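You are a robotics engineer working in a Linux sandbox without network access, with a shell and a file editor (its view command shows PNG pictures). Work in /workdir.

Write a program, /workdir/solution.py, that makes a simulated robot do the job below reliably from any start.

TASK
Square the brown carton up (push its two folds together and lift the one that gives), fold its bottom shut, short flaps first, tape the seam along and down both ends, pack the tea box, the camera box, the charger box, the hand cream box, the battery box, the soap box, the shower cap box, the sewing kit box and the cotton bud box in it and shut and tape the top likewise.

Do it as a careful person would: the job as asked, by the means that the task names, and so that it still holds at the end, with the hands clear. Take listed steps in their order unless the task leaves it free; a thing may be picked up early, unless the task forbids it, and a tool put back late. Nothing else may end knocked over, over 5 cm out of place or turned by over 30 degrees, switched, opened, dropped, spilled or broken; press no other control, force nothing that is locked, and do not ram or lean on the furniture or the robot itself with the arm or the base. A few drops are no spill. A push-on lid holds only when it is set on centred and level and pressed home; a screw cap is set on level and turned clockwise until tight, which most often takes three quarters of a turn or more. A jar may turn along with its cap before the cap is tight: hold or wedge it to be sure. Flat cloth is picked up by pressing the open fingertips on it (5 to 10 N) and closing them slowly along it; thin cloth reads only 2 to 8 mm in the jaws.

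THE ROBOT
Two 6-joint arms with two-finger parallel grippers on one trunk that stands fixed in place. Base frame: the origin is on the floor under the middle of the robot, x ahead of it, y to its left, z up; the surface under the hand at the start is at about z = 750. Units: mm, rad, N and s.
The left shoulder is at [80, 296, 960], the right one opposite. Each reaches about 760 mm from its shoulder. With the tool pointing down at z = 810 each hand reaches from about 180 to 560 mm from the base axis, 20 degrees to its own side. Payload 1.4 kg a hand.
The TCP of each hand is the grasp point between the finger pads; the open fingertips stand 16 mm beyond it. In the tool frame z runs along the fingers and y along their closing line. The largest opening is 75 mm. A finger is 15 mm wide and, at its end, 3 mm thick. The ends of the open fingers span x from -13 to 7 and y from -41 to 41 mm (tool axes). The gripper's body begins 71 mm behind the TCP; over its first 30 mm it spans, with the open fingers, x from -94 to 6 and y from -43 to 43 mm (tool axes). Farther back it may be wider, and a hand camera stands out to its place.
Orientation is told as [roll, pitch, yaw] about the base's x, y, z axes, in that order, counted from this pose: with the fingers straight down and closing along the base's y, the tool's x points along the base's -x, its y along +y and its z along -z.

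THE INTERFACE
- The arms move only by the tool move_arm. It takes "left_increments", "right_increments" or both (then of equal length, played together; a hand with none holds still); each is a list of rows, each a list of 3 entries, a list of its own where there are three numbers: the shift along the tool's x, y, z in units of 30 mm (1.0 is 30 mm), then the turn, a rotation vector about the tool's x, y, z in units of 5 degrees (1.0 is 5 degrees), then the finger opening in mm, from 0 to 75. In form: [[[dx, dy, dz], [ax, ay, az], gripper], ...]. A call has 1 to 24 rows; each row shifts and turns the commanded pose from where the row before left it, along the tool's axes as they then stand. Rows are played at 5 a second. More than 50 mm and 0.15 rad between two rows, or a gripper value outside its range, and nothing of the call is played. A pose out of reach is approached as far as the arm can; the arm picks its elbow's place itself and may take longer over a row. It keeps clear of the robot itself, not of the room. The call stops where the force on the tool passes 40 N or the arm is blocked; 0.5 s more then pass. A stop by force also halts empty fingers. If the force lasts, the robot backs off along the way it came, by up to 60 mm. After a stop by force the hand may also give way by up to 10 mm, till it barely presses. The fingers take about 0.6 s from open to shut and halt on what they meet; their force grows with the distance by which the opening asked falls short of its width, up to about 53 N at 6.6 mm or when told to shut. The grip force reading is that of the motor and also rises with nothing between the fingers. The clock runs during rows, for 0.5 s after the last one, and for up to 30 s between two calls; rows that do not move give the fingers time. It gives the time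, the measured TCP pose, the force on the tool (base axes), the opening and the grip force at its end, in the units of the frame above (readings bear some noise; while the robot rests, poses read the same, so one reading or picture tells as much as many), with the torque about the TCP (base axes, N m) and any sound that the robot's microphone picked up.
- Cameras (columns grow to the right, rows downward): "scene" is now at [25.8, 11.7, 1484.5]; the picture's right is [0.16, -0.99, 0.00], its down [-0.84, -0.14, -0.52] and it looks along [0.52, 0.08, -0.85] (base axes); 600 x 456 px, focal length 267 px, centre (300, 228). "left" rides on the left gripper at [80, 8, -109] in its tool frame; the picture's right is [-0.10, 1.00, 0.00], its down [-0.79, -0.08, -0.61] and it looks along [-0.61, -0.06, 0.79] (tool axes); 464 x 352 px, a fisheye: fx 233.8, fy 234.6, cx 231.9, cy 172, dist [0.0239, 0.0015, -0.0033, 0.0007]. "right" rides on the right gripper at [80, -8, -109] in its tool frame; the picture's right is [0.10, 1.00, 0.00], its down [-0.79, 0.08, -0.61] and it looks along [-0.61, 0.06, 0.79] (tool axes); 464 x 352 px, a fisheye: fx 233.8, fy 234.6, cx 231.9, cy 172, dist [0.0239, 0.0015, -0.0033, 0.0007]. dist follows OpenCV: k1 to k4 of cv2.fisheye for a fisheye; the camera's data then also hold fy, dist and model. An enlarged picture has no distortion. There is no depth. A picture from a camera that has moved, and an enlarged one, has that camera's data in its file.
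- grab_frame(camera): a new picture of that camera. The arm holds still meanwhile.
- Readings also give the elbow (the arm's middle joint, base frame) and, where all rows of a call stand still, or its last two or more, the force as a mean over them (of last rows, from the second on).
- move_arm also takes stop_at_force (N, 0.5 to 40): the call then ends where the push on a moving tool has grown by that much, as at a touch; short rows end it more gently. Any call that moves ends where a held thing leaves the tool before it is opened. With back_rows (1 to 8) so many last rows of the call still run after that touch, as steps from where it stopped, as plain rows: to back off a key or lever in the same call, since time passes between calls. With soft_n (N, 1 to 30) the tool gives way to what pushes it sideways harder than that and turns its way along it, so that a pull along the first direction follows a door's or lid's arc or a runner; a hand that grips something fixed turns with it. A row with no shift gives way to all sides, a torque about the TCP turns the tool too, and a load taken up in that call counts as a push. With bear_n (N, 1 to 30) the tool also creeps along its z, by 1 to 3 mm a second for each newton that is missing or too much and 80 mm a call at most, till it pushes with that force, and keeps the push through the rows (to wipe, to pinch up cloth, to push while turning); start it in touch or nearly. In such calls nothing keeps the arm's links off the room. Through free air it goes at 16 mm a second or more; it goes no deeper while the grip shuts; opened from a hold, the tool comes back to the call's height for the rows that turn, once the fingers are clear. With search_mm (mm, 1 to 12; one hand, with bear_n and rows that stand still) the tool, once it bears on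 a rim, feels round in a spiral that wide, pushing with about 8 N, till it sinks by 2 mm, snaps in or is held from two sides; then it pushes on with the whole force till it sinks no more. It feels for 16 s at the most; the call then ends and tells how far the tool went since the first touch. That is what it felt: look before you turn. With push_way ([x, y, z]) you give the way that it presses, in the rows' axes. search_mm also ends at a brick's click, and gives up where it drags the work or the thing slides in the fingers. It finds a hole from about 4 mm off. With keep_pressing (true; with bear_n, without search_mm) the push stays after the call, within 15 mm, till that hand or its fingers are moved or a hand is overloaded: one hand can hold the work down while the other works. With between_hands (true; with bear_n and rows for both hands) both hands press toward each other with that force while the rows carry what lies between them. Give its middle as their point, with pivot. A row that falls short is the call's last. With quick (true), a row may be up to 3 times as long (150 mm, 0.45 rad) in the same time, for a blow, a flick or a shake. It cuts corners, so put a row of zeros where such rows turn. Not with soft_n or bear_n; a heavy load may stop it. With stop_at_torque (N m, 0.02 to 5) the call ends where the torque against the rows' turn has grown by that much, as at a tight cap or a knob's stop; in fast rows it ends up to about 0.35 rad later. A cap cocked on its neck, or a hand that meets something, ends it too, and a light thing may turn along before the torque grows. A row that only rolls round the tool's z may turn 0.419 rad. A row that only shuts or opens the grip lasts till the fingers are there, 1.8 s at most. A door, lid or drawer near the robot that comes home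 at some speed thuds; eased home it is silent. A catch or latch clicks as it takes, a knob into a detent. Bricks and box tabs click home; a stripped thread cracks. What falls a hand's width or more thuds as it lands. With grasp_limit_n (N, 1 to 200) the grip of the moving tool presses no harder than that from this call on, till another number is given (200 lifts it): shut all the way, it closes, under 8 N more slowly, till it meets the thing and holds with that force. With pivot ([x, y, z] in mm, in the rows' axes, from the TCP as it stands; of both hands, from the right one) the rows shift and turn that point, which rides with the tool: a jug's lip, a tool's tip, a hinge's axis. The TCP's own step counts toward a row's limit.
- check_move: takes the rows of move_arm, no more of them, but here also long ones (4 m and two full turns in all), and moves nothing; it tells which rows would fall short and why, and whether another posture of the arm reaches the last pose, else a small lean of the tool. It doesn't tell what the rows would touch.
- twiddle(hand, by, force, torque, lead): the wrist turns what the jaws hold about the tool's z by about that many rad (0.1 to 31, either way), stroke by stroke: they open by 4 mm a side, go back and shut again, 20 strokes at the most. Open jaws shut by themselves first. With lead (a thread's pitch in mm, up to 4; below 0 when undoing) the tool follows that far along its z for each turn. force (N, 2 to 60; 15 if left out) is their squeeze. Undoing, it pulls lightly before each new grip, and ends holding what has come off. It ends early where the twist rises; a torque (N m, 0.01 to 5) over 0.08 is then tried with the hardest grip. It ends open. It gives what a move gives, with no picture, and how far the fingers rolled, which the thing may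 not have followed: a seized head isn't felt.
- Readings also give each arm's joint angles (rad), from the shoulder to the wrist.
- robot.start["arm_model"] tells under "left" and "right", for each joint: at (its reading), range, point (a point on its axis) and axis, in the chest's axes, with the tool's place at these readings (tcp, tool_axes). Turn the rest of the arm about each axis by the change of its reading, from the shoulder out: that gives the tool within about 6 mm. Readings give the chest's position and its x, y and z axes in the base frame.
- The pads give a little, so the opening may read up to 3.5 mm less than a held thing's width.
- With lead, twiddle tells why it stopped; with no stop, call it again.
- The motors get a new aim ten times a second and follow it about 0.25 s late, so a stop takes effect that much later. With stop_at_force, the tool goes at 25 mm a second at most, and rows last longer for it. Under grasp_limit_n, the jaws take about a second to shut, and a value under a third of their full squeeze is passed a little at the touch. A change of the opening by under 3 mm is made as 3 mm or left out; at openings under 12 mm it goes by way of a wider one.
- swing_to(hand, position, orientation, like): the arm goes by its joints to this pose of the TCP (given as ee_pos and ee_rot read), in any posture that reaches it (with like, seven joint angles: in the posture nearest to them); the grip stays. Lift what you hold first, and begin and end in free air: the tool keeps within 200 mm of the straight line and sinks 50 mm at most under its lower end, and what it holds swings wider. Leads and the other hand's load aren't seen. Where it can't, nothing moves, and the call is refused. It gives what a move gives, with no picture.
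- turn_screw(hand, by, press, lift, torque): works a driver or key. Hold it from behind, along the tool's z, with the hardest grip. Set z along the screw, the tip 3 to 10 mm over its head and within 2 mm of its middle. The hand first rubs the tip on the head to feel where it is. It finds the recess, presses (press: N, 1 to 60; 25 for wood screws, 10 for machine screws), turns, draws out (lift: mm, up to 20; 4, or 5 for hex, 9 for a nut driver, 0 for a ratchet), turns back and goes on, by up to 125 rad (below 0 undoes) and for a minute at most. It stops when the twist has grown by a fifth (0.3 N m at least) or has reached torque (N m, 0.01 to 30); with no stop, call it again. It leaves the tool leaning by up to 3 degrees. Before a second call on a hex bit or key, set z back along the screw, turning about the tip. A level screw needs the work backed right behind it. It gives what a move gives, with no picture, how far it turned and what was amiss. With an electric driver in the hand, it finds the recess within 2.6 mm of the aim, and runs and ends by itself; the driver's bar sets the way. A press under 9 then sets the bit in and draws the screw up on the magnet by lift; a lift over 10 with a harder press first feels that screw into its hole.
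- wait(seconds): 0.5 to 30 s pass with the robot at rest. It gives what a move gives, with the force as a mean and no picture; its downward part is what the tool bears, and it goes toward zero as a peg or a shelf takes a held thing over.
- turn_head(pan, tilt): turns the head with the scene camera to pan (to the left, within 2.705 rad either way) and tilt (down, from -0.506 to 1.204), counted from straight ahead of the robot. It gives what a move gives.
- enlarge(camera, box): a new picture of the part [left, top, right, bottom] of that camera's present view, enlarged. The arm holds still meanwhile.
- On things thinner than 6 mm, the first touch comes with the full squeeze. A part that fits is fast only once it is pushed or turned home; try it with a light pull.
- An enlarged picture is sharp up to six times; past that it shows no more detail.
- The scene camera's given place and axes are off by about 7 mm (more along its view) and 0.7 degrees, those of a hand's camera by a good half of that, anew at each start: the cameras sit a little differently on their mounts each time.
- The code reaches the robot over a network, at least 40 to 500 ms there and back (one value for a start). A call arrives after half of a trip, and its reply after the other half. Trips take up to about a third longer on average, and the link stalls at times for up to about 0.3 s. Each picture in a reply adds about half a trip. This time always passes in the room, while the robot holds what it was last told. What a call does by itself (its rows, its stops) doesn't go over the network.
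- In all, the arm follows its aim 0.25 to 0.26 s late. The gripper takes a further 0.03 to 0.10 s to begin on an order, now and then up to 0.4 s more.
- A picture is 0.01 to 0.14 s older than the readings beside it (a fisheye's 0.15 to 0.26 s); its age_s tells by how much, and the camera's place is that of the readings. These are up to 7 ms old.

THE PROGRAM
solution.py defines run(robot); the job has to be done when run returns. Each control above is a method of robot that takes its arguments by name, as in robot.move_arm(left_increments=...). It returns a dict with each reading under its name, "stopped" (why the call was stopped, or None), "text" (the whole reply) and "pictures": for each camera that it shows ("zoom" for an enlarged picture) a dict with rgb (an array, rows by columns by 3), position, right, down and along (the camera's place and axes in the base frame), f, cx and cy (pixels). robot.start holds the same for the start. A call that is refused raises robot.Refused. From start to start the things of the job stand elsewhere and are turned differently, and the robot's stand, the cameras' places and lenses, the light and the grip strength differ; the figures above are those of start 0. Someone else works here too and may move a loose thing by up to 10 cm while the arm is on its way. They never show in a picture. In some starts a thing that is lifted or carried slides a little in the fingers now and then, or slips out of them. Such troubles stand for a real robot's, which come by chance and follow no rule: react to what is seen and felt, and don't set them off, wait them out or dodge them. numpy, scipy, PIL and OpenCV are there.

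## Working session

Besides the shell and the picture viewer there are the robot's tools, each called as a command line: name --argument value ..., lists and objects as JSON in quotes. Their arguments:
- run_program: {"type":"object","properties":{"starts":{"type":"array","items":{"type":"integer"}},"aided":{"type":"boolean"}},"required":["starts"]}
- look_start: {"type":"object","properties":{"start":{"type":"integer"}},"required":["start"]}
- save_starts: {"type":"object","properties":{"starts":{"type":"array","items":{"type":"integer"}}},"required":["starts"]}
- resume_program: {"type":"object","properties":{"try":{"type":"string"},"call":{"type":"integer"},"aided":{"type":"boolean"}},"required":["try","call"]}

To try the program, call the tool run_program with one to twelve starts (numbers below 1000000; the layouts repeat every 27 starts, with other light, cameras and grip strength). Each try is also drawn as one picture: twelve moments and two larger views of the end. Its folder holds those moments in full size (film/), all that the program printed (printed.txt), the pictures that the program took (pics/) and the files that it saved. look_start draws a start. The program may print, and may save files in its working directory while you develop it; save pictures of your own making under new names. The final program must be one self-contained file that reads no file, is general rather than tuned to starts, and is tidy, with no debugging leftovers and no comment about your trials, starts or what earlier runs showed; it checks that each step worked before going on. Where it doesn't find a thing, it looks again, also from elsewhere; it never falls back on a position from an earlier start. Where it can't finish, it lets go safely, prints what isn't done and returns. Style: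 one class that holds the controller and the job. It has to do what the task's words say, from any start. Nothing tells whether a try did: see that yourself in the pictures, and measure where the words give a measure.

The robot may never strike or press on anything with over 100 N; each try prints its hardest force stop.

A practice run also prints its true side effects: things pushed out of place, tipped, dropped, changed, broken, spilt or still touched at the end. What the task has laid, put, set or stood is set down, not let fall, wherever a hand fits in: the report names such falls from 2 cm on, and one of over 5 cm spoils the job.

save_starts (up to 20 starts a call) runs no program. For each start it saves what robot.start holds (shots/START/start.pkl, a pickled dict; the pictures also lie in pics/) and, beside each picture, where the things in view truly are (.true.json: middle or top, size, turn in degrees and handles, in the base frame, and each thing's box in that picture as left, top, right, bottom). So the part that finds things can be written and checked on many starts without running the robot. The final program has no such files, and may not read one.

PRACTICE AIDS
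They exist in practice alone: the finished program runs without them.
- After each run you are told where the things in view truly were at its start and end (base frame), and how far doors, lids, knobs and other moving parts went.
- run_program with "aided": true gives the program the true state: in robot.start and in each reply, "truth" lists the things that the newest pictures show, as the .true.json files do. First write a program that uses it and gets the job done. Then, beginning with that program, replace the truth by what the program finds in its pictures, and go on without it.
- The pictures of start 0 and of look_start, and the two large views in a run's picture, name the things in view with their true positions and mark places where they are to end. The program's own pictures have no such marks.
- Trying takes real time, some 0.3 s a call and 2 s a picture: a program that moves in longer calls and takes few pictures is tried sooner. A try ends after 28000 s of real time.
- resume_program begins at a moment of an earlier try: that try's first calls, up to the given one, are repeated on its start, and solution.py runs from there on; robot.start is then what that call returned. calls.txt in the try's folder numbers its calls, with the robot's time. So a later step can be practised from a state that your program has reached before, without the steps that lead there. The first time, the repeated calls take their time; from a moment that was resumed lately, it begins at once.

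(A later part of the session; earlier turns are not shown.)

```bash
cd /workdir && ls && wc -l src/*.py dev/*.py
```

```text
dev
dry.py
last.sh
mont.py
pics
runs
shots
show.sh
solution.py
src
start0
tmp
  185 src/a_head.py
  159 src/a_vision.py
  171 src/b_motion.py
  126 src/c_look.py
  320 src/d_job.py
  109 src/e_boxes.py
  138 dev/base.py
   19 dev/body.py
  106 dev/d.py
   26 dev/e1.py
   33 dev/geo.py
   19 dev/gun.py
   31 dev/ik.py
   47 dev/kin.py
   77 dev/sq.py
   36 dev/vis.py
 1602 total
```

```bash
cd /workdir && cat src/a_head.py src/a_vision.py
```

```text
"""Square up a flat carton, tape its bottom, pack nine boxes in it and tape its top."""
import re
from collections import namedtuple

import cv2
import numpy as np
from scipy.optimize import least_squares
from scipy.spatial.transform import Rotation

LEFT, RIGHT = HANDS = ('left', 'right')
SIDE = {LEFT: 1, RIGHT: -1}
X, Y, Z = np.eye(3)
ZERO = np.zeros(3)

# The arms: link lengths, joint ranges, joint stiffness (N mm per rad) and frictional lag (rad).
UPPER, FORE, CRANK = 264.0, np.hypot(245, 60), np.arctan2(60, 245)
LOW = np.array([-2.58, -1.536, 0.035, -1.536, 0.035, -2.059])
HIGH = np.array([3.02, 2.059, 3.054, 1.536, 3.107, 2.059])
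STIFFNESS = np.array([80, 80, 80, 10, 10, 10]) * 1000.0
LAG = np.radians([0.25, 0.66, 0.6, 0.55, 0.45, 0.43])
TIP = np.array([0, 0, 17.0])
ROLLER = np.array([187.0, 33, 0])
FINGERTIPS = np.array([[4.2, -39.6, 17], [4.2, 39.6, 17]])
TABLE = 750.0
LIFT = 58.0

# The boxes in packing order: length, width and height as they lie.
BOXES = {'tea': (66, 62, 46), 'camera': (66, 50, 45), 'charger': (64, 48, 34), 'hand cream': (68, 36, 36),
         'battery': (60, 45, 28), 'soap': (62, 44, 24), 'shower cap': (56, 42, 24), 'sewing kit': (60, 40, 20),
         'cotton bud': (68, 40, 22)}

# Tints against the table's: the logarithms of red over green, blue over green, and green.
TINTS = {'tea': (0.07, -1.1, 0.25), 'camera': (-0.03, 0.08, -0.95), 'charger': (-0.02, 0.07, 0.41),
         'hand cream': (0.25, 0.06, 0.07), 'battery': (-0.44, 0.59, -0.44), 'soap': (0.03, -0.07, 0.33),
         'shower cap': (-0.33, -0.14, 0.02), 'sewing kit': (0.82, -0.11, -0.77), 'cotton bud': (0.13, 0.36, -0.26)}

Block = namedtuple('Block', 'centre yaw half')
View = namedtuple('View', 'position axes focal middle dist soft sharp clear')
Grasp = namedtuple('Grasp', 'cost hand name p R opening width nearest')


def vec(*parts):
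    return np.array(parts, float)


def unit(v):
    return v / np.linalg.norm(v, axis=-1, keepdims=True)


def norm(v):
    return np.linalg.norm(v, axis=-1)


def sin(degrees):
    return np.sin(np.radians(degrees))


def cos(degrees):
    return np.cos(np.radians(degrees))


def heading(degrees):
    return np.stack([cos(degrees), sin(degrees), 0.0 * degrees], -1)


def bearing(v):
    return np.degrees(np.arctan2(v[1], v[0]))


def wrap(degrees, period=360):
    return (degrees + period / 2) % period - period / 2


def turn(axis, degrees):
    cross = np.cross(np.eye(3), axis)
    return np.eye(3) + np.multiply.outer(sin(degrees), cross) + np.multiply.outer(1 - cos(degrees), cross @ cross)


def rotvec(R):
    return Rotation.from_matrix(R).as_rotvec()


def spin(degrees):
    return Rotation.from_rotvec(degrees, degrees=True).as_matrix()


def tool_axes(fingers, camera):
    """Tool axes from the way the fingers point and the side that the hand camera is on."""
    z = unit(fingers)
    x = unit(camera - z * (z * camera).sum(-1, keepdims=True))
    return np.stack([x, np.cross(z, x), z], -1)


def arm_base(hand):
    return vec(60.2, 300 * SIDE[hand], 960.1)


def forward(hand, q):
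    """Joint angles to TCP and tool axes."""
    q = np.moveaxis(np.asarray(q, float), -1, 0)
    side = SIDE[hand]
    swing, fore, pitch = -side * q[0], q[1] + q[2] - CRANK, q[1] + q[2] + q[3] - np.pi / 2
    out = 20 + UPPER * np.sin(q[1]) + FORE * np.sin(fore) + 74 * np.cos(pitch)
    up = UPPER * np.cos(q[1]) + FORE * np.cos(fore) - 74 * np.sin(pitch)
    wrist = turn(Z, np.degrees(swing)) @ turn(Y, np.degrees(pitch)) @ turn(Z, side * (np.degrees(q[4]) - 90))
    R = wrist @ np.c_[-Z, Y, X] @ turn(Z, -side * np.degrees(q[5]))
    centre = arm_base(hand) + np.stack([out * np.cos(swing), out * np.sin(swing), up], -1)
    return centre + R @ vec(44, 0, 166.3), R


def inverse(hand, p, R):
    """TCP and tool axes to joint angles, with the margin to the nearest limit (below 0: out of reach)."""
    side = SIDE[hand]
    w = p - R @ vec(44, 0, 166.3) - arm_base(hand)
    swing = np.arctan2(w[..., 1], w[..., 0])
    c, s = np.cos(swing), np.sin(swing)
    (xr, xt, xz), (zr, zt, zz) = [(a[..., 0] * c + a[..., 1] * s, a[..., 1] * c - a[..., 0] * s, a[..., 2])
                                  for a in (R[..., 0], R[..., 2])]
    yaw, pitch = np.arcsin(np.clip(zt, -1, 1)), np.arctan2(-zz, zr)
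    roll = np.arctan2(xt * np.cos(yaw) - (xr * np.cos(pitch) - xz * np.sin(pitch)) * np.sin(yaw),
                      -xr * np.sin(pitch) - xz * np.cos(pitch))
    out = np.hypot(w[..., 0], w[..., 1]) - 20 - 74 * np.cos(pitch)
    up = w[..., 2] + 74 * np.sin(pitch)
    span = np.hypot(out, up)
    bend = np.arccos(np.clip((span ** 2 - UPPER ** 2 - FORE ** 2) / (2 * UPPER * FORE), -1, 1))
    shoulder = np.arctan2(out, up) - np.arctan2(FORE * np.sin(bend), UPPER + FORE * np.cos(bend))
    wrist = (pitch - shoulder - bend - CRANK + 1.5 * np.pi) % (2 * np.pi) - np.pi
    q = np.stack([-side * swing, shoulder, bend + CRANK, wrist, np.pi / 2 + side * yaw, -side * roll], -1)
    return q, np.minimum(np.minimum(q - LOW, HIGH - q).min(-1), (UPPER + FORE - span) / 100)


def give(hand, q, force, point):
    """How far the soft joints must be sent beyond q for the tool to exert a force at a point of it."""
    p, R = forward(hand, q[:, None] + np.r_[np.zeros((1, 6)), np.eye(6)] * 1e-4)
    at = p + R @ point
    return ((at[:, 1:] - at[:, :1]) * force[..., None, :]).sum(-1) / 1e-4 / STIFFNESS


_STEPS = np.arange(-72, 73, 6.0)
LEANS = np.stack(np.meshgrid(_STEPS, _STEPS, _STEPS), -1).reshape(-1, 3)
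LEANS = LEANS[norm(LEANS) < 75]
LEAN_AXES = spin(LEANS)


def within_reach(hand, points, R, cost=(1, 1, 1), margin=0.06):
    """R, turned as little as lets the fingertips reach all the points (cost weighs the tool's axes)."""
    points = np.reshape(points, (-1, 1, 3))
    if inverse(hand, points[:, 0] - R @ TIP, np.broadcast_to(R, (len(points), 3, 3)))[1].min() >= margin:
        return R
    options = R @ LEAN_AXES
    room = inverse(hand, points - options @ TIP, options[None])[1].min(0)
    return options[np.argmin(norm(LEANS * cost) + 2000 * np.maximum(margin - room, 0))]


def grid(*axes):
    """Every combination of the values, one row each."""
    return np.stack(np.meshgrid(*axes, indexing='ij'), -1).reshape(-1, len(axes)).astype(float)


def hand_parts(opening):
    """Points on the outside of a hand in its tool frame: the two fingers, the body with the wrist, the camera."""
    depth, share = grid((0, 12, 24, 38, 52, 68), (0, 0.5, 1)).T
    finger = np.c_[6 - (11 + 1.35 * depth) * share, opening / 2 + 3 + depth * (0.33 - 0.18 * share), 17 - depth]
    body = np.r_[grid((-97, -45, 6), (-43, 0, 43), (-60,)), grid((-125, 45), (-45, 45), (-150, -215))]
    return finger, finger * (1, -1, 1), body, grid((72, 104), (-22, 22), (-134, -102))


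def gap(block, points):
    """How far points are from an upright cuboid (below 0: inside it)."""
    beyond = np.abs((points - block.centre) @ turn(Z, block.yaw)) - block.half
    return norm(np.maximum(beyond, 0)) + np.minimum(beyond.max(-1), 0)


def way(p=None, R=None, grip=None, force=ZERO):
    """A waypoint of the TCP; None keeps what was. force is what the tool is to exert there."""
    return p, R, grip, force


def tip_way(p, R, grip=None, force=ZERO):
    return p - R @ TIP, R, grip, force


def loose_way(hand, p, R, grip=None):
    """A waypoint in free air: the tool may lean about its fingertips to get there."""
    return tip_way(p + R @ TIP, within_reach(hand, p + R @ TIP, R), grip)


def make_view(picture):
    """A picture as tints, blurred much and little, with its camera; axes are its right, down and along."""
    position, axes = vec(*picture['position']), np.c_[picture['right'], picture['down'], picture['along']]
    light = np.log(picture['rgb'].astype(np.float32) + 8)
    tints = np.dstack([light[..., 0] - light[..., 1], light[..., 2] - light[..., 1], light[..., 1]])
    return View(position, axes, vec(picture['f'], picture.get('fy', picture['f'])), vec(picture['cx'], picture['cy']) - 0.5,
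                picture.get('dist'), cv2.GaussianBlur(tints, (0, 0), 2.2), cv2.GaussianBlur(tints, (0, 0), 0.7),
                np.ones(tints.shape[:2], np.float32))


def project(view, points):
    local = (points - view.position) @ view.axes
    across = local[..., :2]
    if view.dist is None:
        return view.middle + view.focal * across / np.maximum(local[..., 2:], 1)
    radius = norm(across) + 1e-9
    angle = np.arctan2(radius, local[..., 2])
    return view.middle + view.focal * across * (angle * np.polyval([*view.dist[::-1], 1], angle ** 2) / radius)[..., None]


def sample(image, pixels):
    """The image at the pixels; 0 outside it."""
    flat = pixels.reshape(-1, 2).astype(np.float32)
    padded = np.resize(flat, (len(flat) // 1000 + 1, 1000, 2))
    values = cv2.remap(image, padded, None, cv2.INTER_LINEAR)
    return values.reshape(-1, *image.shape[2:])[:len(flat)].reshape(pixels.shape[:-1] + image.shape[2:])


def hide(view, points):
    """Marks the hull of the points as hiding what is behind it."""
    ahead = points[(points - view.position) @ view.axes[:, 2] > 5]
    if len(ahead):
        hull = cv2.convexHull(np.clip(project(view, ahead), -5000, 5000).astype(np.int32))
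        cv2.fillConvexPoly(view.clear, hull, 0)
        cv2.polylines(view.clear, [hull], True, 0, 9)


def steps(view, lines, reach):
    """The mean step in tint across lines of points (..., point, xyz), with the share of each that is in sight."""
    pixels = project(view, lines)
    along = np.gradient(pixels, axis=-2)
    aside = reach * along[..., ::-1] * (1, -1) / (norm(along)[..., None] + 1e-9)
    image = view.soft if reach > 2 else view.sharp
    seen = np.floor(sample(view.clear, pixels + aside) * sample(view.clear, pixels - aside) + 0.01)
    step = (sample(image, pixels + aside) - sample(image, pixels - aside)) * seen[..., None]
    return step.sum(-2) / (seen.sum(-1, keepdims=True) + 0.5), seen.mean(-1)


def contrast(step):
    return np.log1p(norm(step * (2.5, 2.5, 1)) / 0.1)


def climb(score, start, spread, rounds=9, count=120):
    """The parameters near start with the best score(parameters, reach in pixels), by a narrowing random search."""
    random = np.random.default_rng(0)
    best, spread = vec(*start), np.diag(vec(*spread))
    for i in range(rounds):
        tries = best + np.r_[np.zeros((1, len(best))), random.normal(size=(count, len(best)))] @ spread
        scores = score(tries, 3.0 if i < rounds // 3 else 1.3)
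        elite = tries[np.argsort(-scores)[:count // 9]]
        spread = np.linalg.cholesky(0.7 * np.cov(elite.T) + 0.3 * spread.T @ spread + 1e-9 * np.eye(len(best))).T
        best = (elite[0] + elite.mean(0)) / 2
    return best, scores.max()


_ALONG = np.linspace(-0.8, 0.8, 7)
EDGES = np.array([np.insert(np.tile(corner, (len(_ALONG), 1)), axis, _ALONG, 1)
                  for axis in range(3) for corner in grid((-1, 1), (-1, 1))])
EDGE_FACES = np.array([np.diag(edge[3])[edge[3] != 0] for edge in EDGES.round(3)])


def box_score(view, name, centre, axes, reach):
    """How well the edges of a box at these poses match the picture."""
    half, rows = vec(*BOXES[name]) / 2, axes.transpose(0, 2, 1)
    eye = np.einsum('nij,nj->ni', rows, view.position - centre)
    facing = ((EDGE_FACES @ eye.T).T - (np.abs(EDGE_FACES) @ half).T).max(1) / norm(eye)[:, None]
    step, seen = steps(view, centre[:, None, None] + (EDGES * half) @ rows[:, None], reach)
    weight = (facing > 0) * np.repeat(half, 4)
    return (contrast(step) * seen * weight).sum(1) / weight.sum(1)


def fit_box(view, name, box, spread):
    """The box, moved (x, y, z, yaw) to where the picture shows it, and the score of the match."""
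    found, score = climb(lambda x, reach: box_score(view, name, x[:, :3], turn(Z, x[:, 3]), reach),
                         (*box.centre, box.yaw), spread)
    return Block(found[:3], found[3], box.half), score


def top_tint(view, box):
    """The tint of a box's top against its surroundings."""
    top = project(view, box.centre + (grid(_ALONG, _ALONG, (1,)) * box.half) @ turn(Z, -box.yaw))
    ring = project(view, box.centre - box.half[2] * Z + 62 * heading(np.arange(0, 360, 10)))
    return np.median(sample(view.sharp, top), 0), np.median(sample(view.sharp, ring)[:, 2])


def find_box(view, name, table_tint, area):
    """Searches the area (x from, to, y from, to) for a lying box. Gives the best match and its score."""
    half, tint = vec(*BOXES[name]) / 2, vec(*TINTS[name])
    xs, ys = np.arange(*area[:2], 4), np.arange(*area[2:], 4)
    points = grid(xs, ys, (TABLE + 2 * half[2],)).reshape(len(xs), len(ys), 3)
    pixels = project(view, points)
    tints = sample(view.sharp, pixels)
    around = cv2.medianBlur(np.uint8(tints[..., 2] * 40), 35) / 40
    tints -= np.dstack([np.broadcast_to(table_tint, (*around.shape, 2)), around])
    tolerance = np.r_[[0.04 + 0.25 * norm(tint[:2])] * 2, 0.15 + 0.3 * norm(tint[:2]) + 0.15 * abs(tint[2])]
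    like = np.exp(-norm((tints - tint) / tolerance) ** 2 / 2) * sample(view.clear, pixels)
    blobs = cv2.blur(like, (9, 9)) - cv2.blur(like, (29, 29))
    best = None, 0
    for _ in range(3):
        peak = np.unravel_index(blobs.argmax(), blobs.shape)
        if blobs[peak] < 0.12:
            break
        blobs[norm(points - points[peak]) < 45] = 0
        tries = grid(*[np.arange(-18, 19, 6)] * 2, (-half[2],), np.arange(0, 180, 12)) + np.r_[points[peak], 0]
        scores = box_score(view, name, tries[:, :3], turn(Z, tries[:, 3]), 3)
        for quarter in (tries[:, 3] < 90, tries[:, 3] >= 90):
            start = tries[quarter][scores[quarter].argmax()]
            box, score = fit_box(view, name, Block(start[:3], start[3], half), (3, 3, 0, 7))
            top, light = top_tint(view, box)
            score *= np.exp(-norm((top - np.r_[table_tint, light] - tint) / tolerance) ** 2 / 16)
            if score > best[1]:
                best = box, score
    return best


def sight(view, pixels):
    """The directions of pixels in the camera's own axes."""
    across = (pixels - view.middle) / view.focal
    radius = angle = norm(across)[..., None] + 1e-9
    if view.dist is None:
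        return unit(np.concatenate([across, radius ** 0], -1))
    for _ in range(5):
        angle = radius / np.polyval([*view.dist[::-1], 1], angle ** 2)
    return np.concatenate([across / radius * np.sin(angle), np.cos(angle)], -1)


def fingertip_pixel(brightest, guess):
    """The end of the dark fingertip that points up in a hand camera's picture near a pixel."""
    pixels = guess + grid(np.arange(-22, 22, 0.25), np.arange(-22, 22, 0.25))[:, ::-1].reshape(176, 176, 2)
    patch = np.exp(sample(brightest, pixels))
    dark, light = np.percentile(patch, (4, 60))
    labels, sizes = cv2.connectedComponentsWithStats(np.uint8(patch < 0.72 * dark + 0.28 * light))[1:3]
    finger = pixels[labels == 1 + sizes[1:, cv2.CC_STAT_AREA].argmax()]
    top = finger[:, 1].min()
    return vec(finger[finger[:, 1] < top + 3, 0].mean(), top)


def refine(residuals, doubt):
    """The corrections, each expected within its doubt, that make the residual vectors small; outliers weigh less."""
    x = np.zeros(len(doubt))
    for scale in (8, 4, 2, 1, 1, 1):
        now = residuals(x)
        weight = np.repeat(1 / np.hypot(1, norm(now) / scale), 3) / 0.8
        slopes = np.stack([(residuals(x + step) - now).ravel() for step in np.eye(len(x)) * 1e-3], 1) / 1e-3
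        x -= np.linalg.lstsq(np.r_[slopes * weight[:, None], np.diag(1 / doubt)],
                             np.r_[now.ravel() * weight, x / doubt], rcond=None)[0]
    return x
```

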